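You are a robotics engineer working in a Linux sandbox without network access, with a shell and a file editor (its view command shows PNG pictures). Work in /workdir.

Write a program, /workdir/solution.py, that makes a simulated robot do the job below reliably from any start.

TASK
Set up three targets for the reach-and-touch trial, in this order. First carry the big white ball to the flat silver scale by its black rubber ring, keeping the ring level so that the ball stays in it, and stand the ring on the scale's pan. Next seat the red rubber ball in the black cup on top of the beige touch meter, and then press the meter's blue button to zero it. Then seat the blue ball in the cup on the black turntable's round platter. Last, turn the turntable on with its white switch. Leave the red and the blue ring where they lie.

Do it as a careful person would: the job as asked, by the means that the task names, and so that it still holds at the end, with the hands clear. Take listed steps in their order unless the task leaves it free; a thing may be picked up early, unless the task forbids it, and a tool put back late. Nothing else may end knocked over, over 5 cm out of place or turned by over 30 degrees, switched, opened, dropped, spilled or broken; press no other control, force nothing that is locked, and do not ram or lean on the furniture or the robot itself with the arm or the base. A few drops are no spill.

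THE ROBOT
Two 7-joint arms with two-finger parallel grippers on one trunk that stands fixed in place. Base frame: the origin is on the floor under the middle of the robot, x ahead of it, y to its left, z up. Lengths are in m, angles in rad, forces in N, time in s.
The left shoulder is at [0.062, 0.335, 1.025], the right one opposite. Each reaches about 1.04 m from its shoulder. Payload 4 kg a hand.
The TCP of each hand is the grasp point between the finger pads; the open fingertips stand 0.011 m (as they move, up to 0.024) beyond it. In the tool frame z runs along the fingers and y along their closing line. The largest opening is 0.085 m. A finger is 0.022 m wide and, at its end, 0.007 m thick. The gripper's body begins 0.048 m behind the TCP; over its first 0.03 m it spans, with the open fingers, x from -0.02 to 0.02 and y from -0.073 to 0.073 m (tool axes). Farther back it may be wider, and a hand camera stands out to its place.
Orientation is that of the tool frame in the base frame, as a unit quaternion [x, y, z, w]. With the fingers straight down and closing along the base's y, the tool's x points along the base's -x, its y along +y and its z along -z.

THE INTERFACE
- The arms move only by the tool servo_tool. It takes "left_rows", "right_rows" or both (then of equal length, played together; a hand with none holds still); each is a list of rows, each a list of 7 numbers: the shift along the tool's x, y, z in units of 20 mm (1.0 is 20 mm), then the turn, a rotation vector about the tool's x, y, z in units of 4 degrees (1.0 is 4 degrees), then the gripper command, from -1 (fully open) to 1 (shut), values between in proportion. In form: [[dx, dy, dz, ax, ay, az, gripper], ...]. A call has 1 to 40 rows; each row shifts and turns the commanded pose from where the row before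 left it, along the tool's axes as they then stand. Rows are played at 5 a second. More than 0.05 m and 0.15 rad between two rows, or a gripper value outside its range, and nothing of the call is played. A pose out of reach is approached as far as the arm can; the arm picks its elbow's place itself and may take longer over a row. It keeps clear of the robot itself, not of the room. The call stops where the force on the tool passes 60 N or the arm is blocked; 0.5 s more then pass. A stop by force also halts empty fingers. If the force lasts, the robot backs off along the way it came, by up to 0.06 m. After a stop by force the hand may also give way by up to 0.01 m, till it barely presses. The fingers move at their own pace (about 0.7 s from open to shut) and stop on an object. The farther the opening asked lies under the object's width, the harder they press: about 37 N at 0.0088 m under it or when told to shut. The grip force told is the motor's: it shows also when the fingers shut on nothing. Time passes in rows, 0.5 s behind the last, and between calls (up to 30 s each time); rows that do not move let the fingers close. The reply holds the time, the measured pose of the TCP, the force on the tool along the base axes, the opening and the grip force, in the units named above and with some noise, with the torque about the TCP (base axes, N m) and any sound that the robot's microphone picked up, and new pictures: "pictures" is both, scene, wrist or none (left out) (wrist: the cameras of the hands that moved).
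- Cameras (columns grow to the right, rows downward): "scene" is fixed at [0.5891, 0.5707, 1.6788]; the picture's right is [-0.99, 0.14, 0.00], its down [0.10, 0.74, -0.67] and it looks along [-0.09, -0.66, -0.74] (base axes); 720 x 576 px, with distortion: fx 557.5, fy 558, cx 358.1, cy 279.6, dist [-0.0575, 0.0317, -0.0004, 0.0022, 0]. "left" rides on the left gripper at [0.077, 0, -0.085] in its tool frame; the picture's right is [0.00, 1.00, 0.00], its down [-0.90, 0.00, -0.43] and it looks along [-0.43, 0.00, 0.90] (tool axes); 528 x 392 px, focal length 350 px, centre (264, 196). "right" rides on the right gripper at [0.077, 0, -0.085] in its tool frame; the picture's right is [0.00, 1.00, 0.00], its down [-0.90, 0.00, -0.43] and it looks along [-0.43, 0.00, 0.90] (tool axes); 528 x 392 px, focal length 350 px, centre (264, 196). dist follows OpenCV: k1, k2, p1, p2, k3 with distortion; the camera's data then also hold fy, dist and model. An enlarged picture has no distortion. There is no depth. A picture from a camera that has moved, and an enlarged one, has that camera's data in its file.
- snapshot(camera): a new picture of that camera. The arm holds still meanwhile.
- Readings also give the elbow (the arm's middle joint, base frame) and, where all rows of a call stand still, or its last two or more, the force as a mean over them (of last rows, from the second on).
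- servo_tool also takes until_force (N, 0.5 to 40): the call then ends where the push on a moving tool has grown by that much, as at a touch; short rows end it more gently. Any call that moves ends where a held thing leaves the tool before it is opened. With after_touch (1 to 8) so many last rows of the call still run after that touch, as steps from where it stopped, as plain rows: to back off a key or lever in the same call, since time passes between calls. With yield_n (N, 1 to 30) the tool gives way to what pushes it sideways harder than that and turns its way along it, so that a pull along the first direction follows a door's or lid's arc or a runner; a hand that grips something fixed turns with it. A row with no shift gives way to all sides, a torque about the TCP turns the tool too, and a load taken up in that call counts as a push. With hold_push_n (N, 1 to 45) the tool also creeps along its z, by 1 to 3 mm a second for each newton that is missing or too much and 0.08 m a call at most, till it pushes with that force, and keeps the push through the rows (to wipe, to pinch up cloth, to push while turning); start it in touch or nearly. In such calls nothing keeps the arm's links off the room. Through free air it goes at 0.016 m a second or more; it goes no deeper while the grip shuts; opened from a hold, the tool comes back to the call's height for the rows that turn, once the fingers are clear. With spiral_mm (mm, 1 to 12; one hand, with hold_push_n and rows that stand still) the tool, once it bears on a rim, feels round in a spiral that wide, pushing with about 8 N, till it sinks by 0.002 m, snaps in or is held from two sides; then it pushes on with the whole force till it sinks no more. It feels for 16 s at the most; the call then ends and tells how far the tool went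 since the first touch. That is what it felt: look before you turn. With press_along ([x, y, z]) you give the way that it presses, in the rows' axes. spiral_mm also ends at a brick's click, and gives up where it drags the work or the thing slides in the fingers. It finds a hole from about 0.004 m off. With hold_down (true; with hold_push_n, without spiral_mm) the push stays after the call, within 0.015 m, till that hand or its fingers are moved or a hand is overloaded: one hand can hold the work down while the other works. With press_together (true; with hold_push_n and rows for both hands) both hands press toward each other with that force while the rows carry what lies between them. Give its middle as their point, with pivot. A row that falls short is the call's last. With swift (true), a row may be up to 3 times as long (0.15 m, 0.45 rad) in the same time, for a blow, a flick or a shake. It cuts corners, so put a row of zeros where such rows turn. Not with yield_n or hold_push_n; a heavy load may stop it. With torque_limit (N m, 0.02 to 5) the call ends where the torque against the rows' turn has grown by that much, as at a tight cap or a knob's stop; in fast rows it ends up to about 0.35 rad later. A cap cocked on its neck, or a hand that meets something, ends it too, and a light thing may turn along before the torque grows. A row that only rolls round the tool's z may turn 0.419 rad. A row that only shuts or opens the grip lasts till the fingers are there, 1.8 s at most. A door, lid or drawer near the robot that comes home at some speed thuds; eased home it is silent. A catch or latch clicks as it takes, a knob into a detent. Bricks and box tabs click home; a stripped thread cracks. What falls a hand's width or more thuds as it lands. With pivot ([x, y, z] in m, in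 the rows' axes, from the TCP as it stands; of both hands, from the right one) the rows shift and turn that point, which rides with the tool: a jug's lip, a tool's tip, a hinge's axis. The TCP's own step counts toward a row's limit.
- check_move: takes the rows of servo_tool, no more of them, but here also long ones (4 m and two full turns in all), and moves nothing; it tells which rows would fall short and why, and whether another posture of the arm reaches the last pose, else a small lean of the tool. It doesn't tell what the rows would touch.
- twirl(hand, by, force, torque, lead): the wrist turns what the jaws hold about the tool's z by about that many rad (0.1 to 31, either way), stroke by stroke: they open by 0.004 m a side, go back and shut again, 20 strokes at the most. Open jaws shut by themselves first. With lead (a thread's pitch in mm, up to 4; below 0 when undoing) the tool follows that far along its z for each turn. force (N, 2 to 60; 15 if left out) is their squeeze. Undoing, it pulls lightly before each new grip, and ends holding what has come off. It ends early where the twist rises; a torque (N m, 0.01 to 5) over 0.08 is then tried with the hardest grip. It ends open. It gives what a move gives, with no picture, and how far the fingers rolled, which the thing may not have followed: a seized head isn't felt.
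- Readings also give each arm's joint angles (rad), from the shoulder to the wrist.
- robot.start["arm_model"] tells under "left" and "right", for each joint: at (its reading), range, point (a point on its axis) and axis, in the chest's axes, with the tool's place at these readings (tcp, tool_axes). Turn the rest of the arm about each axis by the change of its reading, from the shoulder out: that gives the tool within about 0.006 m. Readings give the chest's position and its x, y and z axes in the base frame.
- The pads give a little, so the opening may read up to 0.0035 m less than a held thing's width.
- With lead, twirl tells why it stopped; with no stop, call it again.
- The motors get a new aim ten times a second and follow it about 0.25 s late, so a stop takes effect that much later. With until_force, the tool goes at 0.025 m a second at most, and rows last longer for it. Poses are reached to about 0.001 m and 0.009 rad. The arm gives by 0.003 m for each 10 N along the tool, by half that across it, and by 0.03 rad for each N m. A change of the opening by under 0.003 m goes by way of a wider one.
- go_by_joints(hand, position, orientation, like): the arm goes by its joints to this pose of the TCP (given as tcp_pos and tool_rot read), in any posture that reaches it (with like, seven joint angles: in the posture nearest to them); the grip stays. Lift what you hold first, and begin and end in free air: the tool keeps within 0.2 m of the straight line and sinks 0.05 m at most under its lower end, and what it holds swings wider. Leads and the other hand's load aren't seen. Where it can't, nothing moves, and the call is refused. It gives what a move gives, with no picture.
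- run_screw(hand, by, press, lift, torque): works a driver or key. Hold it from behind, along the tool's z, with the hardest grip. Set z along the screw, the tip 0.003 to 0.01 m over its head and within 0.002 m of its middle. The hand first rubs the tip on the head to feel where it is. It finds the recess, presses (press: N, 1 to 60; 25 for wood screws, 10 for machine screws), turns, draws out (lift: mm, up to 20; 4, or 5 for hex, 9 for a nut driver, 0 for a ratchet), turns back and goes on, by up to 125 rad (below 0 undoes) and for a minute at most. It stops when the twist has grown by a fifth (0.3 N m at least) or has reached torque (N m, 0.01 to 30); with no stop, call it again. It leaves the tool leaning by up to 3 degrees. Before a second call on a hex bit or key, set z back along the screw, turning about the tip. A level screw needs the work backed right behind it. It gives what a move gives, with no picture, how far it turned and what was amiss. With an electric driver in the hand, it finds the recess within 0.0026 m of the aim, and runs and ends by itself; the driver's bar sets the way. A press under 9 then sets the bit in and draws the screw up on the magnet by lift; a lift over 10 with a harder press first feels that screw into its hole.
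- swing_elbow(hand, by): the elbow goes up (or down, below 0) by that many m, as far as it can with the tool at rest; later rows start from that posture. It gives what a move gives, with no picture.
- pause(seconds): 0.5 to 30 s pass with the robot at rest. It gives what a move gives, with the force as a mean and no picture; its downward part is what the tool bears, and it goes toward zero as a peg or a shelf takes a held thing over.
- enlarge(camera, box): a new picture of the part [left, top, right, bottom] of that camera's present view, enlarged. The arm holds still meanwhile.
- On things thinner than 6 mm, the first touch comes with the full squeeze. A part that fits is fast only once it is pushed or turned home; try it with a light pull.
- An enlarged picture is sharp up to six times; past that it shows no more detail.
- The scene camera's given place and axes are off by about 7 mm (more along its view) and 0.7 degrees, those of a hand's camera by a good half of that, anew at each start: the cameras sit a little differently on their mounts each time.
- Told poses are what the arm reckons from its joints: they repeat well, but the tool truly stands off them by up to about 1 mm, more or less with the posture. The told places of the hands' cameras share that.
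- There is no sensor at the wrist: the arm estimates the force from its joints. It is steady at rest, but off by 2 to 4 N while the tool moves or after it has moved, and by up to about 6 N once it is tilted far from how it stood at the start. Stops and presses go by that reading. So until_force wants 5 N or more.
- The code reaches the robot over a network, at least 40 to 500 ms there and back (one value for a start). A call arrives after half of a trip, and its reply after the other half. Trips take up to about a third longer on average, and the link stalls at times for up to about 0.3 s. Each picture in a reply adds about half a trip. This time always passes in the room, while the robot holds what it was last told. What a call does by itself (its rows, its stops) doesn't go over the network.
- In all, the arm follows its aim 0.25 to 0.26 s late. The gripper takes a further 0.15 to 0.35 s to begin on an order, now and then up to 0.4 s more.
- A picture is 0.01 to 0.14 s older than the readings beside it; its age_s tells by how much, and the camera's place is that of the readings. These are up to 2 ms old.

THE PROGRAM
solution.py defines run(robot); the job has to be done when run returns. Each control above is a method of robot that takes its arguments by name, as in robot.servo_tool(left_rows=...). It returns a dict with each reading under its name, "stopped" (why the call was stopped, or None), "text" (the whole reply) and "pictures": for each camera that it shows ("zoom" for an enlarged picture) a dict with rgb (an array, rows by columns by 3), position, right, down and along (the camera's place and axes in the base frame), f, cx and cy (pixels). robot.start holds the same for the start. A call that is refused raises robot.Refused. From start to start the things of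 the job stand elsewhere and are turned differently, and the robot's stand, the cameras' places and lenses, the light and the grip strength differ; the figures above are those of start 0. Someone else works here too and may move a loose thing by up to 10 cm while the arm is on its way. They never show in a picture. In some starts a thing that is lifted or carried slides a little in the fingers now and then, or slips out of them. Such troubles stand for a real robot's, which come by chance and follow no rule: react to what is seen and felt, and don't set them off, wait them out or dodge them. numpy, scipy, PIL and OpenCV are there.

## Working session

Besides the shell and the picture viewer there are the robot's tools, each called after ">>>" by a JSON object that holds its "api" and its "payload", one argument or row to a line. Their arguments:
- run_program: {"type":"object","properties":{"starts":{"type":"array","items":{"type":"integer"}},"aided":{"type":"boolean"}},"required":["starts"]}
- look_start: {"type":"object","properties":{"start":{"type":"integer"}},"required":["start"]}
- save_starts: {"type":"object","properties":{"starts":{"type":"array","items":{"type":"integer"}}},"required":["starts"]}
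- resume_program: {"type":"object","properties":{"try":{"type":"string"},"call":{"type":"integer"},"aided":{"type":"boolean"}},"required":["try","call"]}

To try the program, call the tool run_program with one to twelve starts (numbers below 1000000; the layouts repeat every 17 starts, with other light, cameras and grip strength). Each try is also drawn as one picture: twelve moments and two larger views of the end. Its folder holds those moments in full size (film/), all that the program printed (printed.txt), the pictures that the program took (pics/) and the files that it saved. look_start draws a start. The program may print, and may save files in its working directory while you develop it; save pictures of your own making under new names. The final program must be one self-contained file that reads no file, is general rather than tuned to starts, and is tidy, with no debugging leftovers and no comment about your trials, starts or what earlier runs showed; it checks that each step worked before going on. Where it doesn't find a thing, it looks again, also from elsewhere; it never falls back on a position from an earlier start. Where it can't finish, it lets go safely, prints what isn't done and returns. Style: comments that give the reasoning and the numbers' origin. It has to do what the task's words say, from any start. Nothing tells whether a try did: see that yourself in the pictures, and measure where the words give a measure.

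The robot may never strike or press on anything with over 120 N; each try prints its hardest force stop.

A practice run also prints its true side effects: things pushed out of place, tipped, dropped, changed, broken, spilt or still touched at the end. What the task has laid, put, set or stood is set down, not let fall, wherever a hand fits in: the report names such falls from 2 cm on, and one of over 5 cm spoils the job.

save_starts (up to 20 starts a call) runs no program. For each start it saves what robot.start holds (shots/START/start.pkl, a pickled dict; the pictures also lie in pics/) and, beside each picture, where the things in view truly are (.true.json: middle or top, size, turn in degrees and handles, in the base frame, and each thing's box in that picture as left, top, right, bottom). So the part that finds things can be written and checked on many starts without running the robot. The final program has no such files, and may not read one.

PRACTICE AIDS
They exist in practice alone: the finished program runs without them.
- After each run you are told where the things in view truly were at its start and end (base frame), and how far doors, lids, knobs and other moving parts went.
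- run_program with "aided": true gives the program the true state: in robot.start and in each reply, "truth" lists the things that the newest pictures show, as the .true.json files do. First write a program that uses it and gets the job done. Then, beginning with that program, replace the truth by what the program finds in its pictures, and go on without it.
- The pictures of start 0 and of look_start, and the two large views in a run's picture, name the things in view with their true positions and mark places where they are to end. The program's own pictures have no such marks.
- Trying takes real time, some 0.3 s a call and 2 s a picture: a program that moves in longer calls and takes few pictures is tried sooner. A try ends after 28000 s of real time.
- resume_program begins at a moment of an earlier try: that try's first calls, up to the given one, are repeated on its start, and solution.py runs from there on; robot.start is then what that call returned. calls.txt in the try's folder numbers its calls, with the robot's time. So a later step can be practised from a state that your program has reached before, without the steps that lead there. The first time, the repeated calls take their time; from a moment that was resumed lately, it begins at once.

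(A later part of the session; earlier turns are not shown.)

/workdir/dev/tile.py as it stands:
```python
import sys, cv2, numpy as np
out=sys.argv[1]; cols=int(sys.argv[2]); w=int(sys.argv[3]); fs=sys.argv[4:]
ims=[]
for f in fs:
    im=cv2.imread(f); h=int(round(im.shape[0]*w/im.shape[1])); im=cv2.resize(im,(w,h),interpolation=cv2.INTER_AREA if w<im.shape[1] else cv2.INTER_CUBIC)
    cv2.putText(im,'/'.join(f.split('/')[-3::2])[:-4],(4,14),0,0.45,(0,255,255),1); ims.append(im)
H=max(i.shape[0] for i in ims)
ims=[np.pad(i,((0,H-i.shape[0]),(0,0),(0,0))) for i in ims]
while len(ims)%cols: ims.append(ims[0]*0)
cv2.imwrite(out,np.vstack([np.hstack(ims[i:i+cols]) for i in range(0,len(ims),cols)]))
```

```bash
cd /workdir && sed -n 330,620p dev/p_job.py
```

```text
        device, floor = self.floor_under(self.known["white"])

        def look_again():
            return at_height(self.look_again(hand, "white", sightings), floor)

        # Near the yaw that it will have on the pan, the hand has little to turn on the way.
        foot = at_height(self.known["white"], floor)
        yaw = self.roomiest(hand, [(abs(yaw - 55) / 3600, ring_pose(foot, yaw), yaw)
                                   for yaw in range(-45, 116, 5)], self.blocks("white", device))[2]
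        hand.travel(hand.overhead(ring_pose(foot, yaw, 0.06)))
        hand.move(shifted(ring_pose(look_again(), yaw, 0.06), 0.07 * UP), 0.025)
        # The grip's height must be right to a millimetre, so feel for the table beside the
        # ring. Open fingers are shorter than gripping ones and touch it 2 mm lower.
        beside = ring_pose(look_again(), yaw, WITHDRAW)
        hand.move(shifted(beside, 0.004 * UP), until_force=15)
        touched = hand.feel(-0.011 * UP)
        level = touched * np.clip(hand.pose.position[2] - beside.position[2] + 0.002, -0.002, 0.002)
        trace('LEVEL', level)
        hand.move(shifted(beside, (level + 0.002) * UP))
        foot = look_again() + level * UP
        if self.ring_home is None:
            self.ring_home = foot

        short = RING_SHORT
        for _ in range(4):
            hand.move(ring_pose(foot, yaw, short), 0.008, within=0.0007)
            held = hand.take("white", self.known["white"], RING_TRY, RING_HELD)
            trace('RING', short, hand.pose.position - ring_pose(foot, yaw, short).position, hand.reading("width"), hand.reading("grasp_force"))
            if held:
                hand.grip(RING_SQUEEZE)
                return short
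            short += 0.004 if hand.reading("width") > RING_HELD[1] else -0.003
            hand.grip(OPEN)
        raise Trouble("the fingers get no hold on the ring")

    def carry_ring(self, sightings):
        """The right camera sees little but the ball, so the left one watches the scale."""
        hand = self.right
        pan = self.watch_scale()
        place = self.place_on_pan()
        short = self.grip_ring(sightings)
        for _ in range(4):
            put = ring_pose(*place, short)
            # Should the ring slip out, the ball lands in the hand's way. So the hand goes
            # slowly, and stops at a push well over the 6 N that the reading may be off.
            self.carry(hand, shifted(put, 0.02 * UP), until_force=15)
            if apart(self.watch_scale(), pan) < 0.01:
                hand.move(shifted(put, 0.02 * UP), 0.012)
                if apart(self.watch_scale(), pan) < 0.01:
                    break
            pan, place = self.known["scale"].pan, self.place_on_pan()
        else:
            raise Trouble("the scale doesn't stay in its place")
        self.set_down(hand, put, 0.005)
        self.ring, self.ring_set_down = place[0], True
        self.known["white"] = self.ring + WHITE_ON_RING * UP

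    def find_ring(self):
        """Places the ring that the white ball has left; False if the ball hides it wholly."""
        hand, ball, floor = self.right, self.known["white"], self.floor_under(self.ring)[1]
        # The camera peers past the ball, first from the side where the ring was left.
        for turn in (0, 120, -120):
            spot = at_height(self.ring, floor) + 0.04 * heading(bearing(self.ring - ball) + turn)
            view = hand.look_at(spot, 0.32)
            rings = [ring for ring in find_rings(view, floor, self.ring, ball)
                     if all(apart(ring, self.known[name]) > 0.04 for name in ("red", "blue"))]
            trace('RINGS', ball, rings)
            if rings:
                floor = self.floor_under(rings[0])[1]
                self.ring = at_height(view.slid(rings[0], floor + RING_HEIGHT / 2), floor)
                return True
        if on_rim(ball, floor):
            raise Trouble("the ring under the white ball can't be made out")
        return False

    def take_ring_home(self):
        """Grips the empty ring's wall from above, with one finger in its hollow."""
        hand, foot = self.right, self.ring
        # The wall is 14 mm thick. The fingertips slant: their low corners stay 2 mm over its
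        # foot, and what meets the wall lies 6 mm behind their middle.
        tips = [Pose(offset(foot + 0.0055 * UP, yaw, [0.006, side * (RING_RADIUS - 0.007)]),
                     tool_axes(yaw, 72))
                for yaw in hand.yaw_to(foot) + np.array([0, -30, 30, -60, 60]) for side in (-1, 1)]
        pose = self.roomiest(hand, [(0, backed(tip, fingertip(0.014))) for tip in tips],
                             self.blocks(self.floor_under(foot)[0]))[1]
        hand.travel(backed(pose, WITHDRAW))
        hand.grip(0.05)
        hand.move(pose, until_force=15)
        held = hand.take("ring", foot, 0.004, (0.007, 0.022))
        trace('WALL', hand.reading("width"), hand.reading("grasp_force"))
        if not held:
            raise Trouble("the fingers get no hold on the empty ring")
        put = self.pose_to_put(hand, self.ring_home)
        try:
            self.carry(hand, shifted(put, 0.02 * UP))
            self.set_down(hand, put, 0.005)
        finally:
            self.ring = hand.pose.position
        if not self.find_ring():
            raise Trouble("the empty ring isn't seen where it was put")

    def put_ball_back(self):
        """After a slip the white ball may lie beside its ring or on its rim: puts it back in."""
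        hand = self.right
        self.left.park()
        self.look_closely(hand, "white")
        if not self.find_ring():
            return
        # Where the ring has fallen, the fingers may get no room beside it for the next grip.
        ball, places = self.known["white"], (self.ring_home, self.known["scale"].pan)
        if (min(apart(self.ring, place) for place in places) > ON_PAN
                and apart(ball, self.ring) > 0.06 and apart(ball, self.ring_home) > 0.1):
            self.take_ring_home()
        self.pick_ball(hand, "white")
        # Feeling for the seat would wedge the ball, so the hand stops 4 mm over it.
        seat = self.ring + WHITE_ON_RING * UP
        put = self.pose_to_put(hand, seat + 0.004 * UP)
        self.carry(hand, shifted(put, 0.025 * UP))
        hand.move(put, until_force=10)
        hand.release()
        self.known["white"] = seat
        self.look_again(hand, "white")

    def weigh_white_ball(self):
        self.survey()
        if self.ring is not None:
            self.put_ball_back()
        if not self.ring_set_down or apart(self.known["white"], self.known["scale"].pan) > ON_PAN:
            sightings = self.sight(self.right, "white")
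            self.face_scale()
            try:
                self.carry_ring(sightings)
            finally:
                if self.right.load is not None:
                    self.ring, self.ring_set_down = self.right.pose.position, False
        else:
            self.face_scale()
        self.right.rise()

        expected, pan = self.known["white"], self.watch_scale()
        # Against the polished pan the ball's edge may be the brighter or the darker side.
        view = self.left.look()
        ball, support = fit_outline(view, view.light, expected, RADIUS["white"], True, 0,
                                    (0.25, 0.12, 0.06))
        trace('ONPAN', support, ball - expected, ball - pan)
        if support < 0.45 or abs(ball[2] - expected[2]) > 0.03:
            raise Trouble("the white ball isn't seen where it was put")
        self.known["white"] = view.slid(ball, expected[2])
        if apart(self.known["white"], pan) > ON_PAN:
            raise Trouble("the white ball isn't on the pan")

    # ------------------------------------------------------------------------ small balls

    def seat_ball(self, hand, name, device, rim, seat):
        radius = RADIUS[name]
        self.survey()
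        self.other(hand).park()
        self.look_closely(hand, name)
        cup = self.known[device].cup
        if apart(self.known[name], cup) < 0.015:
            return
        self.pick_ball(hand, name)
        # 6 cm short of the cup, the camera sees it over the ball.
        put = self.pose_to_put(hand, at_height(cup, seat + radius))
        self.carry(hand, shifted(put, 0.035 * UP - 0.06 * heading(hand.yaw_to(cup))))
        view, load = hand.look(), hand.load_at(hand.pose)
        ball, support = fit_outline(view, view.tint(name), load[:3], radius, True, 1,
                                    (0.35, 0.15, 0.06))
        view.hide([[*ball, load[3]]])
        cups = find_cups(view, rim, cup, 0.03)
        if support < 0.45 or not cups:
            raise Trouble(f"the {name} ball and its cup aren't both seen")
        # The ball may have slid in the fingers: the picture tells how far sideways, and the
        # touch will tell how far down.
        goal = at_height(cups[0], seat + radius)
        put = shifted(hand.pose, goal - view.slid(ball, load[2]))
        trace('CUP', cup, cups[0], ball - load[:3], support)
        hand.move(shifted(put, 0.035 * UP), 0.02)
        self.set_down(hand, put, 0.012)

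        self.known[name] = goal
        hand.move(backed(hand.pose, 0.06))
        if apart(self.look_again(hand, name), goal) > 0.012:
            raise Trouble(f"the {name} ball isn't seen in the cup")
        trace('SEATED', self.known[name] - goal)

    def seat_red_ball(self):
        self.seat_ball(self.right, "red", "meter", METER_RIM, METER_SEAT)

    def seat_blue_ball(self):
        self.seat_ball(self.left, "blue", "turntable", PLATTER_RIM, PLATTER_SEAT)

    # ------------------------------------------------------------------------ controls

    def zero_meter(self):
        hand, rough = self.right, self.known["meter"].button
        for turn in (0, 25, -25):
            buttons = [button for button in find_buttons(hand.look_at(rough, 0.24, turn))
                       if apart(button, rough) < 0.025]
            if buttons:
                break
        else:
            raise Trouble("the zero button isn't seen from close by")
        trace('BUTTON', rough, buttons)
        # The shut fingers lean a little, for reach. Their lowest edge, 11 mm off the tool's
        # axis, comes down 2 mm before the button's middle.
        axes = tool_axes(hand.yaw_to(rough), 78)
        touch = Pose(buttons[0] - fingertip(0) * axes[:, 2] + 0.009 * axes[:, 0], axes)
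        hand.grip(0)
        hand.move(shifted(touch, 0.008 * UP), 0.02, within=0.0015)
        # The button sinks 4 mm under a few N and clicks near the bottom.
        hand.feel(-0.018 * UP, force=10)
        clicked = "click" in hand.reply["text"]
        trace('PRESS', clicked, hand.pose.position - touch.position)
        hand.move(shifted(touch, 0.03 * UP))
        hand.grip(OPEN)
        if not clicked:
            raise Trouble("the zero button didn't click")

    def platter_turns(self):
        """Whether the blue ball goes round the platter's middle, as it does in its cup."""
        hand, platter = self.left, self.known["turntable"].platter
        views = [hand.look_at(platter, 0.32)]
        self.robot.pause(seconds=0.7)
        views.append(hand.look())
        balls = [find_small_ball(view, "blue", PLATTER_SEAT) for view in views]
        trace('TURNS', balls, platter)
        if any(ball is None or abs(apart(ball, platter) - CUP_ORBIT) > 0.02 for ball in balls):
            raise Trouble("the blue ball isn't seen on the platter")
        return apart(*balls) > 0.006

    def switch_on(self):
        hand, turntable = self.left, self.known["turntable"]
        for turn in (0, 25, -25):
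            pivot = find_switch(hand.look_at(turntable.switch, 0.24, turn),
                                turntable.switch, turntable.yaw)
            if pivot is not None:
                break
        else:
            raise Trouble("the white switch isn't seen from close by")
        trace('SWITCH', turntable.switch, pivot)
        # The lever leans 14 mm forward and stands 18 mm high. The shut fingers come down
        # 28 mm before its pivot, to 10 mm over the lid, and push it back.
        backward, axes = heading(turntable.yaw), tool_axes(turntable.yaw, 82)
        corner = pivot - 0.028 * backward + 0.01 * UP
        ready = Pose(corner - fingertip(0) * axes[:, 2] - 0.011 * axes[:, 0], axes)
        hand.grip(0)
        hand.move(shifted(ready, 0.03 * UP))
        hand.move(ready, within=0.0015, until_force=15)
        hand.feel(0.033 * backward, force=10)
        trace('PUSH', "click" in hand.reply["text"], hand.pose.position - ready.position)
        hand.move(shifted(ready, 0.01 * backward + 0.03 * UP), 0.015)
        hand.grip(OPEN)
        if not self.platter_turns():
            raise Trouble("the platter doesn't turn")
        hand.park()


def run(robot):
    job = Job(robot)
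    steps = [("find the things", job.find_things),
             ("stand the white ball's ring on the scale", job.weigh_white_ball),
             ("seat the red ball on the meter", job.seat_red_ball),
             ("zero the meter", job.zero_meter),
             ("seat the blue ball on the turntable", job.seat_blue_ball),
             ("switch the turntable on", job.switch_on)]
    for number, (name, step) in enumerate(steps):
        # Each try of a step begins with empty hands and a fresh look.
        for _ in range(TRIES):
            try:
                step()
                print(f"Done: {name}")
                break
            except (Trouble, robot.Refused) as trouble:
                print(f"Trying to {name}: {trouble}")
                job.let_go()
        else:
            print("Not done: " + "; ".join(name for name, _ in steps[number:]))
            return
```

```bash
cd /workdir && cat dev/p_see.py
```

```text
# ---------------------------------------------------------------------------- seeing

# The left finger in its camera's picture when open, with 15 px for the mount's error.
FINGER_PIXELS = np.array([[0, 300], [80, 238], [165, 238], [165, 335], [130, 392], [0, 392]])
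# How large a thing may seem, to a camera that is up to 2 cm off its told height.
SIZES = np.linspace(0.96, 1.04, 5)

Scale = namedtuple("Scale", "middle yaw pan")
Meter = namedtuple("Meter", "cup button yaw")
Turntable = namedtuple("Turntable", "platter cup switch yaw")


class View:
    """A hand camera's picture. Pixels that fingers or other things hide are NaN."""

    def __init__(self, picture, balance, mount):
        self.focal = picture["f"]
        self.middle = np.array([picture["cx"], picture["cy"]]) - 0.5
        self.told_origin = np.array(picture["position"])
        self.told_axes = np.column_stack([picture[k] for k in ("right", "down", "along")])
        self.remount(mount)
        # A little blur against the grain; the added 4 keeps ratios of dark pixels calm.
        self.rgb = (cv2.GaussianBlur(picture["rgb"].astype("f"), (0, 0), 0.8) + 4) / balance
        fingers = np.zeros(self.rgb.shape[:2], np.uint8)
        cv2.fillPoly(fingers, [FINGER_PIXELS], 1)
        self.rgb[(fingers | fingers[:, ::-1]) > 0] = np.nan

    def remount(self, mount):
        self.origin = self.told_origin + self.told_axes @ mount[:3]
        self.axes = self.told_axes @ Rotation.from_rotvec(mount[3:]).as_matrix()

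    @property
    def light(self):
        """The log of the brightness, so that differences don't depend on the exposure."""
        return np.log(self.rgb.mean(axis=2))

    @property
    def detail(self):
        """How far each pixel stands out from those round it, as print does."""
        light = self.light
        return np.abs(light - cv2.GaussianBlur(light, (0, 0), 2))

    def tint(self, colour):
        """How far red or blue stands out: 0 for grey, 1 for the pure colour."""
        red, green, blue = np.moveaxis(self.rgb, 2, 0)
        if colour == "red":
            return 1 - np.maximum(green, blue) / red
        return 1 - (red + green) / (2 * blue)

    def pixels(self, points):
        local = (points - self.origin) @ self.axes
        return self.middle + self.focal * local[..., :2] / np.maximum(local[..., 2:], 1e-3)

    def sample(self, image, points):
        where = self.pixels(points).astype("f")
        rows = where.reshape(-1, where.shape[-2], 2)
        values = cv2.remap(image, rows, None, cv2.INTER_LINEAR, borderValue=np.nan)
        return values.reshape(where.shape[:-1])

    def grid(self, near, half, cell, z, yaw=0):
        """A square of points at height z, laid out along a thing's axes."""
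        steps = np.arange(-half, half + cell / 2, cell)
        local = np.stack(np.meshgrid(steps, steps, indexing="ij"), axis=-1)
        return offset(at_height(near, z), yaw, local)

    def slid(self, point, z):
        """The point at height z that lies on the same line of sight."""
        sight = point - self.origin
        return self.origin + sight * (z - self.origin[2]) / sight[2]

    def aim(self, z):
        """The point at height z in the middle of the picture."""
        return self.slid(self.origin + self.axes[:, 2], z)

    def hide(self, spheres):
        for *centre, radius in spheres:
            corners = self.pixels(self.outline(np.array(centre), radius, solid=True))
            cv2.fillPoly(self.rgb, [corners.astype(np.int32)], (np.nan,) * 3)

    def outline(self, centres, radius, solid, count=24):
        """Points round level discs, or round the silhouettes of balls if solid."""
        turn = np.linspace(0, 2 * np.pi, count, endpoint=False)[:, None]
        centres = centres[..., None, :]
        if not solid:
            return centres + radius * np.hstack([np.cos(turn), np.sin(turn), 0 * turn])
        sight = centres - self.origin
        distance = np.linalg.norm(sight, axis=-1, keepdims=True)
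        across = np.cross(sight, self.axes[:, 0])
        across /= np.linalg.norm(across, axis=-1, keepdims=True)
        rim = across * np.cos(turn) + np.cross(sight / distance, across) * np.sin(turn)
        return centres + rim * radius / np.sqrt(np.maximum(1 - (radius / distance) ** 2, 0.1))


def mean_of_seen(values, least):
    """The mean over the last axis, or -1 where less than that share of it is seen."""
    seen = np.isfinite(values)
    mean = np.nansum(values, axis=-1) / np.maximum(seen.sum(axis=-1), 1)
    return np.where(seen.mean(axis=-1) >= least, mean, -1)


def fit_outline(view, image, guess, radius, solid, sign, bands=(0.12, 0.07, 0.04)):
    """Fits a level disc or a ball of known radius to the edges near a guess.

    sign is 1 for a thing brighter than what lies round it, -1 for a darker one and 0 for
    either. Gives the centre and the share of the seen outline that edges bear out.
    """
    centre = np.array(guess, float)
    for band in bands:
        sizes = radius * (1 + np.linspace(-band, band, 41))
        rings = np.array([view.outline(centre, size, solid, 72) for size in sizes])
        pixel = np.linalg.norm(centre - view.origin) / view.focal
        fall = -np.gradient(view.sample(image, rings), sizes / pixel, axis=0)
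        fall = sign * fall if sign else np.abs(fall)
        seen = np.flatnonzero(np.isfinite(fall).all(axis=0))
        # The grain makes steps of about 1 % a pixel; a true edge makes several.
        sharp = seen[fall[:, seen].max(axis=0) > 0.015]
        if len(sharp) < 20:
            return centre, 0.0
        rays = rings[fall[:, sharp].argmax(axis=0), sharp] - view.origin
        rays /= np.linalg.norm(rays, axis=1, keepdims=True)

        def misses(step):
            place = centre + step
            if solid:
                away = np.cross(rays, place - view.origin)
            else:
                away = view.origin + rays * (place[2] - view.origin[2]) / rays[:, 2:] - place
            return (np.linalg.norm(away, axis=1) - radius) / pixel

        # Solving for a step from zero makes the solver set out by millimetres, not by metres.
        fit = least_squares(misses, np.zeros(3), loss="cauchy", x_scale=0.002)
        centre = centre + fit.x
    return centre, np.sum(np.abs(fit.fun) < 1.2) / len(seen)


def find_round(view, z, radius, solid, contrast, near=None, within=0.45, least=0.6, clear=0.85):
    """All discs or balls of this size at about this height, the clearest first.

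    They are brighter than what lies round them by the contrast, or darker if it is below 0.
    `least` of the outline has to be in view, and `clear` of that has to show the contrast.
    """
    places = view.grid(view.aim(z) if near is None else near, within, radius / 9, z)
    light = view.light
    inside = view.sample(light, view.outline(places, 0.87 * radius, solid))
    outside = view.sample(light, view.outline(places, 1.13 * radius, solid))
    # All directions that have the contrast count alike: a few strong ones are no circle.
    score = mean_of_seen(np.clip((inside - outside) / contrast, -1, 1), least)
    found = []
    while score.max() > clear:
        own = np.linalg.norm(places - places[score == score.max()][0], axis=-1) < radius
        guess = places[own & (score > score.max() - 0.04)].mean(axis=0)
        centre, support = fit_outline(view, light, guess, radius, solid, np.sign(contrast))
        # A ball's distance follows from its size in the picture, to within some 3 %. A disc
        # shows its side wall too, so its known height is the better guide.
        slack = 0.015 + (0.04 if solid else 0.09) * (view.origin[2] - z)
        if support > 0.45 and abs(centre[2] - z) < slack:
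            found.append(centre if solid else view.slid(centre, z))
        score[own] = -1
    return found


def find_white_ball(view, floor):
    """The bright ball that is smooth: grain makes a detail of up to 0.01, print one of 0.05."""
    for ball in find_round(view, floor + WHITE_ON_RING, RADIUS["white"], True, 0.2):
        face = np.vstack([view.outline(ball, radius, True) for radius in (0.01, 0.02, 0.03)])
        if mean_of_seen(view.sample(view.detail, face), 0.3) < 0.02:
            return ball
    return None


def find_rings(view, floor, near, ball):
    """The ring that the white ball has left: under the ball if that lies on its rim.

    There a third of the ring shows, dark in the ball's shade. In the open most of it shows,
    but it shines and is only a tenth darker than the table.
    """
    view.hide([[*ball, RADIUS["white"] + 0.003]])
    search = (-0.15, ball, 0.04, 0.33) if on_rim(ball, floor) else (-0.07, near, 0.15, 0.7)
    return find_round(view, floor + RING_HEIGHT / 2, RING_RADIUS, False, *search)


def on_rim(ball, floor):
    """On the ring's rim, the white ball lies 12 mm higher than in its hollow."""
    return abs(ball[2] - floor - RING_HEIGHT - RADIUS["white"]) < 0.006


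def patches(view, colour, z, least_tint):
    """The coloured patches of a picture, laid on height z: middle, area and girth.

    The girth is the radius of the largest circle in the patch, and the middle is that
    circle's. So a ball is told from an empty ring, even where the two touch.
    """
    cell = 0.001
    places = view.grid(view.aim(z), min(0.4, view.origin[2] - z), cell, z)
    tint = view.sample(view.tint(colour), places)
    mask = (tint > least_tint).astype(np.uint8)
    # Glints and seams leave gaps of a few mm.
    mask = cv2.morphologyEx(mask, cv2.MORPH_CLOSE, cv2.getStructuringElement(2, (9, 9)))
    depth = cv2.distanceTransform(mask, cv2.DIST_L2, cv2.DIST_MASK_PRECISE) * cell
    count, labels, stats, _ = cv2.connectedComponentsWithStats(mask)
    for label in range(1, count):
        area = stats[label, cv2.CC_STAT_AREA] * cell ** 2
        if area > 1e-4:
            own = np.where(labels == label, depth, 0)
            yield places[own >= own.max() - cell].mean(axis=0), area, own.max()


def find_small_ball(view, colour, floor):
    """The middle of the red or blue ball. Nothing else of its colour is half as thick."""
    radius = RADIUS[colour]
    thick = [(girth, middle) for middle, _, girth in patches(view, colour, floor + radius, 0.25)
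             if 0.75 * radius < girth < 2 * radius]
    if not thick:
        return None
    girth, middle = max(thick, key=lambda patch: patch[0])
    if girth > 1.15 * radius:
        # The patch is as wide as the ring round the ball, so its middle is that of the ring.
        middle = at_height(view.slid(middle, floor + 0.011), middle[2])
    return middle


def find_buttons(view):
    """Blue patches that have the zero button's size; glare leaves it only a pale tint."""
    return [middle for middle, area, girth in patches(view, "blue", BUTTON_TOP, 0.14)
            if 0.6 < area / BUTTON_SIDE ** 2 < 2.2 and girth > 0.35 * BUTTON_SIDE]


def find_cups(view, rim, near=None, within=0.45):
    return find_round(view, rim, CUP_RADIUS, False, -0.2, near, within)


def find_meter(view):
    """The meter is the black cup that has a blue button at the right distance."""
    for button in find_buttons(view):
        for cup in find_cups(view, METER_RIM, button, 0.16):
            if abs(apart(cup, button) - np.linalg.norm(BUTTON_FROM_CUP)) < 0.012:
                return Meter(cup, button, bearing(button - cup) - bearing(BUTTON_FROM_CUP))
    return None


def find_switch(view, near, yaw):
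    """The pivot of the white lever that stands out from the black lid near this place."""
    places = view.grid(near, 0.03, 0.0005, DECK_TOP + 0.008, yaw)
    light = view.sample(view.light, places)
    # The lever and its foot show as 24 x 14 mm; lettering, screws and glints are thinner.
    white = (light > np.nanmedian(light) + 0.35).astype(np.uint8)
    white = cv2.morphologyEx(white, cv2.MORPH_OPEN, np.ones((13, 13), np.uint8))
    count, labels = cv2.connectedComponents(white)
    blots = [places[labels == label] for label in range(1, count)]
    middles = [blot.mean(axis=0) for blot in blots if 1e-4 < len(blot) * 0.0005 ** 2 < 6e-4]
    # While it is off, the lever leans forward, which puts the blot 4 mm before the pivot.
    pivots = [at_height(middle, DECK_TOP) + 0.004 * heading(yaw) for middle in middles]
    return min((p for p in pivots if apart(p, near) < 0.02),
               key=lambda p: apart(p, near), default=None)


def find_turntable(view):
    """A bright platter with a cup on it; the display on the lid tells where its front is."""
    yaws = np.arange(-180, 180, 0.5)
    edge = np.array([[x, y] for x in (-1, 1) for y in np.linspace(-0.9, 0.9, 10)]
                    + [[x, y] for x in (-0.5, 0, 0.5) for y in (-1, 1)])
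    margin = 0.003 * np.where(np.abs(edge) == 1, edge, 0)
    # The cup takes up or hides as much as a quarter of the platter's outline.
    for platter in find_round(view, PLATTER_TOP, PLATTER_RADIUS, False, 0.2, clear=0.65):
        lid, light, score = at_height(platter, DECK_TOP), view.light, -1
        for size in SIZES:
            inside, outside = (view.sample(light, np.array([offset(
                lid, yaw, size * DISPLAY_FROM_PLATTER + edge * DISPLAY_HALF + side * margin)
                for yaw in yaws])) for side in (-1, 1))
            score = np.maximum(score, mean_of_seen(np.clip((inside - outside) / 0.4, -1, 1), 0.7))
        if score.max() < 0.5:
            continue
        yaw = bearing(sum(heading(yaw) for yaw in yaws[score > score.max() - 0.05]))
        cups = [cup for cup in find_cups(view, PLATTER_RIM, platter, 0.06)
                if abs(apart(cup, platter) - CUP_ORBIT) < 0.008]
        if cups:
            return Turntable(platter, cups[0], offset(lid, yaw, SWITCH_FROM_PLATTER), yaw)
    return None


def score_scale(flat, cell):
    """For each cell of a level map, how well four edges frame a scale centred on it.

    Edges are the only sure sign, as the polished top shows anything from white to grey.
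    """
    half = np.round(SCALE_HALF / cell).astype(int)
    length, width = 2 * half - 15                       # without the rounded corners
    steps = [np.abs(np.gradient(flat, axis=axis)) for axis in (0, 1)]
    shares = []
    for axis, side in enumerate([(width, 1), (1, length)]):
        # The share of a side that shows an edge running the right way. The less of it is
        # seen, the nearer that share is taken to a half.
        edges = np.clip((steps[axis] - steps[1 - axis]) / 0.04, 0, 1)
        shares.append((cv2.blur(np.nan_to_num(edges), side) + 0.1)
                      / (cv2.blur(np.isfinite(edges).astype("f"), side) + 0.2))
    score = 0
    for size in SIZES:
        sides = [np.roll(shares[axis], round(way * size * SCALE_HALF[axis] / cell), axis)
                 for axis in (0, 1) for way in (-1, 1)]
        score = np.maximum(score, 0.75 * np.mean(sides, axis=0) + 0.25 * np.min(sides, axis=0))
    # Within the edges the top is smooth, and on the whole no darker than the table.
    rough, seen, level = (cv2.blur(np.nan_to_num(image).astype("f"), (width, length))
                          for image in (np.maximum(*steps) > 0.1, np.isfinite(flat), flat))
    inside = np.zeros(flat.shape, bool)
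    inside[half[0]:-half[0], half[1]:-half[1]] = True
    return np.where(inside & (seen > 0.4) & (level > -0.2), score - rough, 0)


def find_scale(view, meter, before=None):
    """The scale, anywhere in the picture or near where it was before."""
    if meter is None:
        return None
    cell, light = 0.002, view.light
    near, half = (view.aim(PAN_TOP), 0.36) if before is None else (before.middle, 0.25)
    yaws = np.arange(-90, 90, 2) if before is None else before.yaw + np.arange(-40, 41, 2)
    # The meter's top has much the same outline, so it is left out.
    meter_middle = offset(at_height(meter.cup, PAN_TOP), meter.yaw, METER_FROM_CUP)
    matches = []
    for yaw in yaws:
        places = view.grid(near, half, cell, PAN_TOP, yaw)
        score = score_scale(view.sample(light, places), cell)
        score[np.linalg.norm(places - meter_middle, axis=-1) < 0.13] = 0
        matches.append((score.max(), places[score == score.max()][0], yaw))
    score, middle, yaw = max(matches, key=lambda match: match[0])
    trace('SCALE', round(float(score), 2), middle, yaw)
    # The whole scale scores 0.75 to 0.9; partly hidden by the other hand, 0.65 or more.
    if score < (0.7 if before is None else 0.6):
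        return None
    if before is None:
        # The front is the end with the sharp print of the display and the tare button. That
        # has a detail of 0.1, or half of it in glare. The maker's name at the back has up to
        # 0.04, which is also granted to an end that isn't in view.
        front, back = (max(mean_of_seen(view.sample(view.detail, view.grid(
            offset(middle, facing, spot), 0.01, 0.001, PAN_TOP).reshape(-1, 3)), 0.8)
            for spot in SCALE_PRINT) for facing in (yaw, yaw + 180))
        lesser = min(front, back) if min(front, back) >= 0 else 0.04
        if max(front, back) < max(0.045, 1.5 * lesser):
            return None
        yaw += 180 * (back > front)
    return Scale(middle, yaw, offset(middle, yaw, PAN_FROM_SCALE))
```

```bash
cd /workdir && cat dev/trailer.py dev/build.sh dev/mkexp.sh dev/e.sh dev/brief.sh dev/ed.py dev/x9.py; ls runs | tail -5; for d in runs/053*; do echo $d; ls $d $d/film | head -40; sed 's/ q\[.*//' $d/log.txt | cut -c1-190 | tail -12; done
```

```text
# ---- development only
trace = print
def run(robot, _run=run):
    import sys, json, builtins, traceback
    np.set_printoptions(precision=4, suppress=True, linewidth=200)
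    log = open('log.txt', 'w', buffering=1); out = sys.stdout
    class Tee:
        def write(s, t):
            log.write(t)
            if t.startswith(('Trying', 'Not done', 'The ')): out.write(t[:200] + '\n')
        def flush(s): pass
    sys.stdout = Tee()
    T = {}; N = [0]
    def note(r):
        for t in r.get('truth') or []:
            n = t['name']; c = np.array(t.get('centre', t.get('top')))
            if n not in ('white ball', 'red ball', 'blue ball', 'bench scale', 'touch probe'): continue
            if n in T and np.linalg.norm(T[n] - c) > 0.003: print('      truth', n, T[n], '->', c)
            T[n] = c
    note(robot.start)
    class Spy:
        def __getattr__(s, name):
            f = getattr(robot, name)
            if name in ('start', 'Refused'): return f
            def call(**k):
                N[0] += 1; r = f(**k)
                h = k.get('hand') or k.get('camera') or ('left' if 'left_rows' in k else 'right')
                if 'time' in r and name != 'check_move':
                    print(f"  {N[0]} {name[:5]} {h[0]} t{r['time']} p{r[h+'_tcp_pos']} w{r[h+'_width']} g{r[h+'_grasp_force']} F{r[h+'_contact_force']} q{np.round(r[h+'_joint angles'],2).tolist()}")
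                    for l in r['text'].split('\n'):
                        if not l.startswith(('time', 'left_', 'right_', 'chest', 'right joints', 'left joints')): print('     >', l[:160])
                else: print(f"  {N[0]} {name} {h}")
                note(r); return r
            return call
    try: _run(Spy())
    except Exception: traceback.print_exc(file=out); traceback.print_exc(file=log)
    sys.stdout = out
#!/bin/bash
cd /workdir; cat dev/p_head.py dev/p_see.py dev/p_arm.py dev/p_job.py > solution.py
if [ "$1" = final ]; then sed -i '/^ *trace(/d' solution.py; else cat dev/trailer.py >> solution.py; fi
python -c "import ast;ast.parse(open('solution.py').read())"
#!/bin/bash
# builds solution.py from the parts with an experiment's run(); $1 = experiment file
cd /workdir; cat dev/p_head.py dev/p_see.py dev/p_arm.py dev/p_job.py $1 dev/trailer.py > solution.py
python -c "import ast;ast.parse(open('solution.py').read())"
for d in /workdir/runs/$1_*; do echo $(basename $d); grep -E "^EXP|Error|Trouble:" $d/log.txt | cut -c5-260; done
#!/bin/bash
# the gist of a run's logs
for d in /workdir/runs/$1_*; do echo "== $(basename $d)"; grep -E "^(EXPDROP|Trying|Not done|Done: (stand|seat|switch)|The |WALL|RINGS|Traceback)|truth" $d/log.txt | grep -vE "truth" | sed 's/Trying to [^:]*:/T:/; s/; the commanded.*//; s/array//g' | cut -c1-130; done
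def sub(f,a,b):
    s=open(f).read();assert s.count(a)>=1,(f,a);open(f,'w').write(s.replace(a,b))
def cut(f,a,b,new):
    s=open(f).read();i=s.index(a);j=s.index(b,i);open(f,'w').write(s[:i]+new+s[j:])
J='/workdir/dev/p_job.py';A='/workdir/dev/p_arm.py';S='/workdir/dev/p_see.py';H='/workdir/dev/p_head.py'

# practice only: lets each load go once on its way, to exercise the recovery
_carry, _move = Job.carry, Hand.move
DROPPED = set()
def carry(self, hand, goal, **options):
    name = hand.load.name
    if name in DROPPED or name == 'ring': return _carry(self, hand, goal, **options)
    DROPPED.add(name)
    rng = np.random.default_rng(int(abs(self.robot.start['left_tcp_pos'][0]) * 1e4) + len(DROPPED))
    share = rng.uniform(0.3, 1.0) if name == 'white' else rng.uniform(0.1, 0.8)
    def move(pose, step=0.03, **o):
        if apart(pose.position, hand.pose.position) < 0.02: return _move(hand, pose, step, **o)
        _move(hand, between(hand.pose, pose, share), step, **o)
        hand.opening = hand.reading('width') + 0.002
        print('EXPDROP', name, round(share, 2), hand.pose.position)
        hand.play(hand.rows(between(hand.pose, pose, 0.05), 0.003), **o)
        hand.reply = self.robot.pause(seconds=1)
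        raise Trouble('practice drop')
    hand.move = move
    try: _carry(self, hand, goal, **options)
    finally: del hand.move
Job.carry = carry
051_start222
052_start2
052_start5
053_start2
053_start5
runs/053_start2
runs/053_start2:
calls.txt
film
film.png
log.txt
pics
printed.txt
solution.py

runs/053_start2/film:
00_0s.png
01_9s.png
02_16s.png
03_21s.png
04_27s.png
05_33s.png
06_46s.png
07_55s.png
08_61s.png
09_67s.png
10_76s.png
11_76s.png
  27 servo r t75.7 p[0.6403, -0.2088, 0.9215] w0.0508 g0.1 F[-0.9, -1.2, 3.3]
     > stopped in row 7 (right hand): the force on the tool changed by as much as was asked; the commanded pose now lies on the row's line, as far along as the tool go
Traceback (most recent call last):
  File "solution.py", line 1416, in run
    try: _run(Spy())
         ~~~~^^^^^^^
  File "solution.py", line 1366, in run
    h.travel(h.overhead(start)); h.grip(ROLL_OPENING); h.move(start, until_force=15)
                                                       ~~~~~~^^^^^^^^^^^^^^^^^^^^^^^
  File "solution.py", line 607, in move
    raise Trouble(f"the {self.side} hand was stopped: {stopped}")
<run_path>.Trouble: the right hand was stopped: stopped in row 7 (right hand): the force on the tool changed by as much as was asked; the commanded pose now lies on the row's line, as far al
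runs/053_start5
runs/053_start5:
calls.txt
film
film.png
log.txt
pics
printed.txt
solution.py

runs/053_start5/film:
00_0s.png
01_9s.png
02_15s.png
03_20s.png
04_27s.png
05_32s.png
06_46s.png
07_51s.png
08_58s.png
09_67s.png
10_77s.png
11_77s.png
  27 servo r t77.0 p[0.6561, -0.1077, 0.9207] w0.0605 g0.1 F[-0.5, 0.3, 0.6]
     > stopped in row 8 (right hand): the force on the tool changed by as much as was asked; the commanded pose now lies on the row's line, as far along as the tool go
Traceback (most recent call last):
  File "solution.py", line 1416, in run
    try: _run(Spy())
         ~~~~^^^^^^^
  File "solution.py", line 1366, in run
    h.travel(h.overhead(start)); h.grip(ROLL_OPENING); h.move(start, until_force=15)
                                                       ~~~~~~^^^^^^^^^^^^^^^^^^^^^^^
  File "solution.py", line 607, in move
    raise Trouble(f"the {self.side} hand was stopped: {stopped}")
<run_path>.Trouble: the right hand was stopped: stopped in row 8 (right hand): the force on the tool changed by as much as was asked; the commanded pose now lies on the row's line, as far al
```

```bash
cd /workdir && for d in runs/053*; do echo $d; sed 's/ q\[.*//' $d/log.txt | cut -c1-170 | grep -v "^     >" | head -60; done; python dev/tile.py dev/v.png 2 720 runs/053_start2/film/11_76s.png runs/053_start5/film/11_77s.png
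```

```text
runs/053_start2
  1 go_by r t9.2 p[0.6665, -0.2996, 1.12] w0.0853 g0.2 F[-0.2, -0.4, 1.4]
  2 snapshot right
  3 go_by r t15.7 p[0.6462, -0.4473, 1.0895] w0.0853 g0.1 F[0.0, -0.7, 0.1]
  4 servo r t17.2 p[0.6462, -0.4472, 1.0897] w0.0505 g0.2 F[0.1, -0.1, 0.3]
  5 servo r t19.5 p[0.6469, -0.4477, 0.8928] w0.0505 g0.0 F[-0.9, -0.1, 1.3]
  6 servo r t20.8 p[0.6499, -0.4268, 0.8922] w0.0499 g0.0 F[-0.8, -2.1, -0.5]
  7 servo r t23.8 p[0.6555, -0.3927, 0.9325] w0.0505 g0.1 F[0.8, -1.6, -0.4]
      truth white ball [ 0.66  -0.37   0.902] -> [ 0.666 -0.334  0.914]
  8 servo r t25.2 p[0.659, -0.3778, 0.9322] w0.0505 g0.1 F[0.7, -1.9, 0.4]
      truth white ball [ 0.666 -0.334  0.914] -> [ 0.678 -0.257  0.9  ]
  9 servo r t27.2 p[0.6582, -0.3776, 1.09] w0.0499 g0.1 F[-0.5, -1.7, -0.4]
      truth white ball [ 0.678 -0.257  0.9  ] -> [ 0.685 -0.251  0.9  ]
  10 go_by r t33.0 p[0.6671, -0.3002, 1.1203] w0.0505 g0.1 F[2.2, 0.7, 0.9]
  11 snapshot right
EXP out [ 0.662 -0.36   0.857] [ 0.685 -0.251  0.9  ] 0.111
ROOM 0 [ 0.6591 -0.3924  0.8788] -2.4340317806059066 1
  12 go_by r t35.7 p[0.645, -0.3916, 1.0901] w0.0505 g0.0 F[0.6, 0.8, 1.7]
  13 servo r t37.7 p[0.6441, -0.3922, 0.9218] w0.0505 g0.1 F[-0.4, 0.0, 2.3]
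  14 servo r t38.7 p[0.644, -0.3922, 0.922] w0.0505 g0.1 F[0.3, -0.5, 2.2]
  15 servo r t41.3 p[0.6593, -0.3924, 0.8778] w0.0505 g0.1 F[0.9, -1.0, 0.8]
  16 servo r t42.9 p[0.6594, -0.3927, 0.8786] w0.018 g29.8 F[1.0, -0.4, 0.6]
WALL 0.018 29.8
CARRY z 0.9884339552739073
  17 servo r t45.9 p[0.6587, -0.3925, 0.988] w0.018 g29.6 F[-0.6, -0.4, 1.3]
  18 servo r t48.0 p[0.7647, -0.3506, 0.988] w0.018 g29.7 F[-0.3, -0.3, 1.6]
  19 servo r t50.8 p[0.7651, -0.3517, 0.8913] w0.018 g29.5 F[0.7, -1.0, 2.3]
  20 servo r t55.1 p[0.765, -0.3511, 0.8784] w0.018 g29.6 F[0.7, 0.0, 4.4]
DOWN True [ 0.0001  0.0003 -0.    ]
  21 servo r t57.2 p[0.7649, -0.3511, 0.8784] w0.0853 g0.0 F[-0.3, 0.1, 3.5]
  22 servo r t59.0 p[0.7512, -0.3526, 0.9218] w0.0853 g0.0 F[1.0, -0.3, 0.2]
  23 servo r t61.0 p[0.7513, -0.3516, 1.0892] w0.0853 g0.1 F[0.4, -0.7, 0.9]
  24 snapshot right
  25 go_by r t65.7 p[0.6378, -0.2104, 1.0904] w0.0853 g0.0 F[0.6, 0.0, 1.8]
  26 servo r t67.4 p[0.6379, -0.2105, 1.0903] w0.0505 g0.0 F[-0.7, 0.3, 1.8]
  27 servo r t75.7 p[0.6403, -0.2088, 0.9215] w0.0508 g0.1 F[-0.9, -1.2, 3.3]
Traceback (most recent call last):
  File "solution.py", line 1416, in run
    try: _run(Spy())
         ~~~~^^^^^^^
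  File "solution.py", line 1366, in run
    h.travel(h.overhead(start)); h.grip(ROLL_OPENING); h.move(start, until_force=15)
                                                       ~~~~~~^^^^^^^^^^^^^^^^^^^^^^^
  File "solution.py", line 607, in move
    raise Trouble(f"the {self.side} hand was stopped: {stopped}")
<run_path>.Trouble: the right hand was stopped: stopped in row 7 (right hand): the force on the tool changed by as much as was asked; the commanded pose now lies on the r
runs/053_start5
  1 go_by r t9.2 p[0.6665, -0.2996, 1.12] w0.0853 g0.0 F[-0.2, 1.4, 0.4]
  2 snapshot right
  3 go_by r t15.3 p[0.6467, -0.3466, 1.0902] w0.0853 g0.1 F[0.4, -0.1, 1.4]
  4 servo r t16.7 p[0.6468, -0.3466, 1.0901] w0.0503 g0.0 F[0.1, -0.3, 1.6]
  5 servo r t18.9 p[0.6463, -0.3471, 0.8913] w0.0503 g0.0 F[1.0, 1.0, 1.9]
  6 servo r t20.3 p[0.6504, -0.3274, 0.8928] w0.0503 g0.0 F[0.9, -0.6, 0.9]
  7 servo r t23.3 p[0.6549, -0.2931, 0.9319] w0.0503 g0.0 F[0.7, -0.6, 1.0]
      truth white ball [ 0.66  -0.27   0.902] -> [ 0.665 -0.234  0.914]
  8 servo r t24.9 p[0.6592, -0.2778, 0.9318] w0.0503 g0.0 F[-1.2, -1.3, 1.0]
      truth white ball [ 0.665 -0.234  0.914] -> [ 0.696 -0.149  0.9  ]
  9 servo r t27.0 p[0.6586, -0.278, 1.0907] w0.05 g0.0 F[0.0, 0.0, 1.4]
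      truth white ball [ 0.696 -0.149  0.9  ] -> [ 0.7   -0.151  0.9  ]
  10 go_by r t32.3 p[0.6668, -0.2999, 1.1202] w0.0503 g0.1 F[1.0, 1.0, 0.7]
  11 snapshot right
EXP out [ 0.661 -0.264  0.857] [ 0.7   -0.151  0.9  ] 0.12
ROOM 0 [ 0.6633 -0.2965  0.8788] 6.778449836269969 1
  12 go_by r t34.9 p[0.6497, -0.2986, 1.0895] w0.0503 g0.1 F[0.7, 1.6, 0.9]
  13 servo r t36.9 p[0.6492, -0.2972, 0.9223] w0.0503 g0.0 F[0.1, 2.8, 1.7]
  14 servo r t37.9 p[0.6494, -0.2972, 0.9223] w0.0503 g0.1 F[-0.4, 2.5, 1.6]
  15 servo r t40.5 p[0.6635, -0.297, 0.8781] w0.0503 g0.2 F[0.5, 0.9, 2.3]
  16 servo r t42.6 p[0.663, -0.2967, 0.879] w0.0177 g25.6 F[1.1, 0.1, 1.4]
WALL 0.0177 25.6
CARRY z 0.9890524550377112
  17 servo r t45.9 p[0.6629, -0.2965, 0.9883] w0.0177 g26.2 F[0.3, 0.3, 0.2]
  18 servo r t48.3 p[0.7836, -0.2507, 0.9885] w0.0177 g25.8 F[0.6, 0.6, -0.3]
  19 servo r t51.1 p[0.7843, -0.2517, 0.8921] w0.0177 g25.8 F[0.4, 1.6, -0.4]
  20 servo r t55.8 p[0.7843, -0.2512, 0.8789] w0.0177 g25.4 F[0.8, 1.2, 0.9]
DOWN True [ 0.0004 -0.0002 -0.0002]
  21 servo r t58.0 p[0.7832, -0.2509, 0.8787] w0.0847 g0.1 F[0.3, 1.1, 0.0]
  22 servo r t59.8 p[0.7704, -0.2535, 0.9221] w0.0847 g0.0 F[-0.1, 0.6, 0.9]
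  23 servo r t62.0 p[0.7701, -0.2545, 1.0888] w0.0847 g0.1 F[0.2, 1.1, 0.8]
  24 snapshot right
  25 go_by r t67.1 p[0.6526, -0.1104, 1.0905] w0.0847 g0.1 F[0.4, 0.8, 0.4]
  26 servo r t68.5 p[0.6527, -0.1105, 1.0904] w0.0496 g0.1 F[0.3, 1.5, 1.3]
  27 servo r t77.0 p[0.6561, -0.1077, 0.9207] w0.0605 g0.1 F[-0.5, 0.3, 0.6]
Traceback (most recent call last):
  File "solution.py", line 1416, in run
    try: _run(Spy())
         ~~~~^^^^^^^
  File "solution.py", line 1366, in run
    h.travel(h.overhead(start)); h.grip(ROLL_OPENING); h.move(start, until_force=15)
                                                       ~~~~~~^^^^^^^^^^^^^^^^^^^^^^^
  File "solution.py", line 607, in move
    raise Trouble(f"the {self.side} hand was stopped: {stopped}")
<run_path>.Trouble: the right hand was stopped: stopped in row 8 (right hand): the force on the tool changed by as much as was asked; the commanded pose now lies on the r
```

View /workdir/dev/v.png

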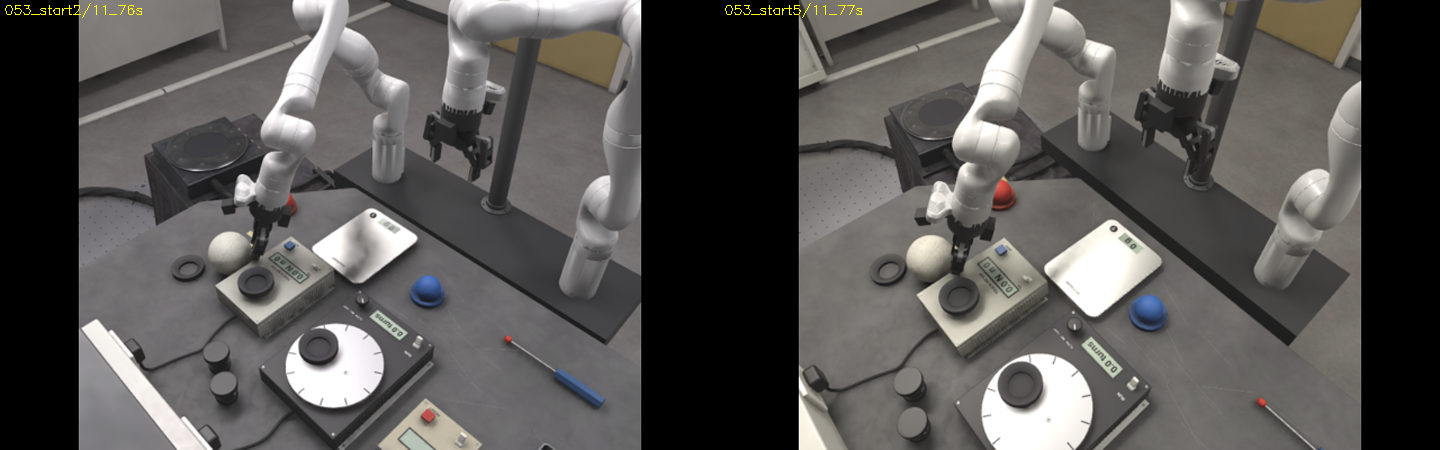

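```bash
cd /workdir && ls runs | sed 's/_start/ /' | awk '{a[$1]=a[$1]" "$2} END{for(k in a) print k":"a[k]}' | sort | cut -c1-100; grep -l "leaves the tool\|left the tool\|lost its load" runs/*/log.txt | head -50; ls shots | head -40
```

```text
002: 6
003: 11
004: 11
005: 11
006: 0
007: 13 15 2 23 27 4 5 9
008: 4
009: 4
010: 101 102 103 104 105 106 107 108 109 110 111 112
011: 101
012: 101
013: 101
014: 101 105 110
015: 101
016: 113 114 115 116 117 118 119 120 121 122 123 124
017: 123
018: 123
019: 123
020: 200 201 202 203 204 205 206 207 208 209 210 211
021: 101 123 200
022: 200
023: 200
024: 200
025: 200
026: 125 126 127 128 129 130 131 132 133 134 208 210
027: 134
028: 134 208
029: 134
030: 134
031: 200
032: 208
033: 135 136 137 138 139 140 141 142 143 144 145 146
034: 147 148 149 150 151 152
035: 212 213 214 215 216 217 218 219 220 221 222 223
036: 220
037: 220
038: 220
039: 220
040: 220
041: 220
042: 220
043: 220
044: 220
045: 101 138 220 222
046: 138 220 222
047: 101 138 220 222
048: 101 138 220 222
049: 138 220
050: 138 220 222
051: 138 220 222
052: 2 5
053: 2 5
runs/007_start15/log.txt
runs/010_start101/log.txt
runs/011_start101/log.txt
runs/012_start101/log.txt
runs/015_start101/log.txt
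runs/016_start123/log.txt
runs/017_start123/log.txt
runs/018_start123/log.txt
runs/022_start200/log.txt
runs/023_start200/log.txt
runs/027_start134/log.txt
runs/030_start134/log.txt
runs/031_start200/log.txt
runs/033_start138/log.txt
runs/034_start148/log.txt
runs/034_start150/log.txt
runs/034_start152/log.txt
runs/036_start220/log.txt
runs/040_start220/log.txt
runs/046_start138/log.txt
runs/046_start220/log.txt
runs/046_start222/log.txt
runs/048_start101/log.txt
runs/048_start138/log.txt
runs/048_start220/log.txt
runs/048_start222/log.txt
runs/049_start220/log.txt
runs/050_start138/log.txt
runs/050_start220/log.txt
runs/050_start222/log.txt
runs/051_start138/log.txt
runs/051_start220/log.txt
runs/051_start222/log.txt
runs/052_start5/log.txt
0
1
10
11
12
13
14
15
16
2
3
4
5
6
7
8
9
```

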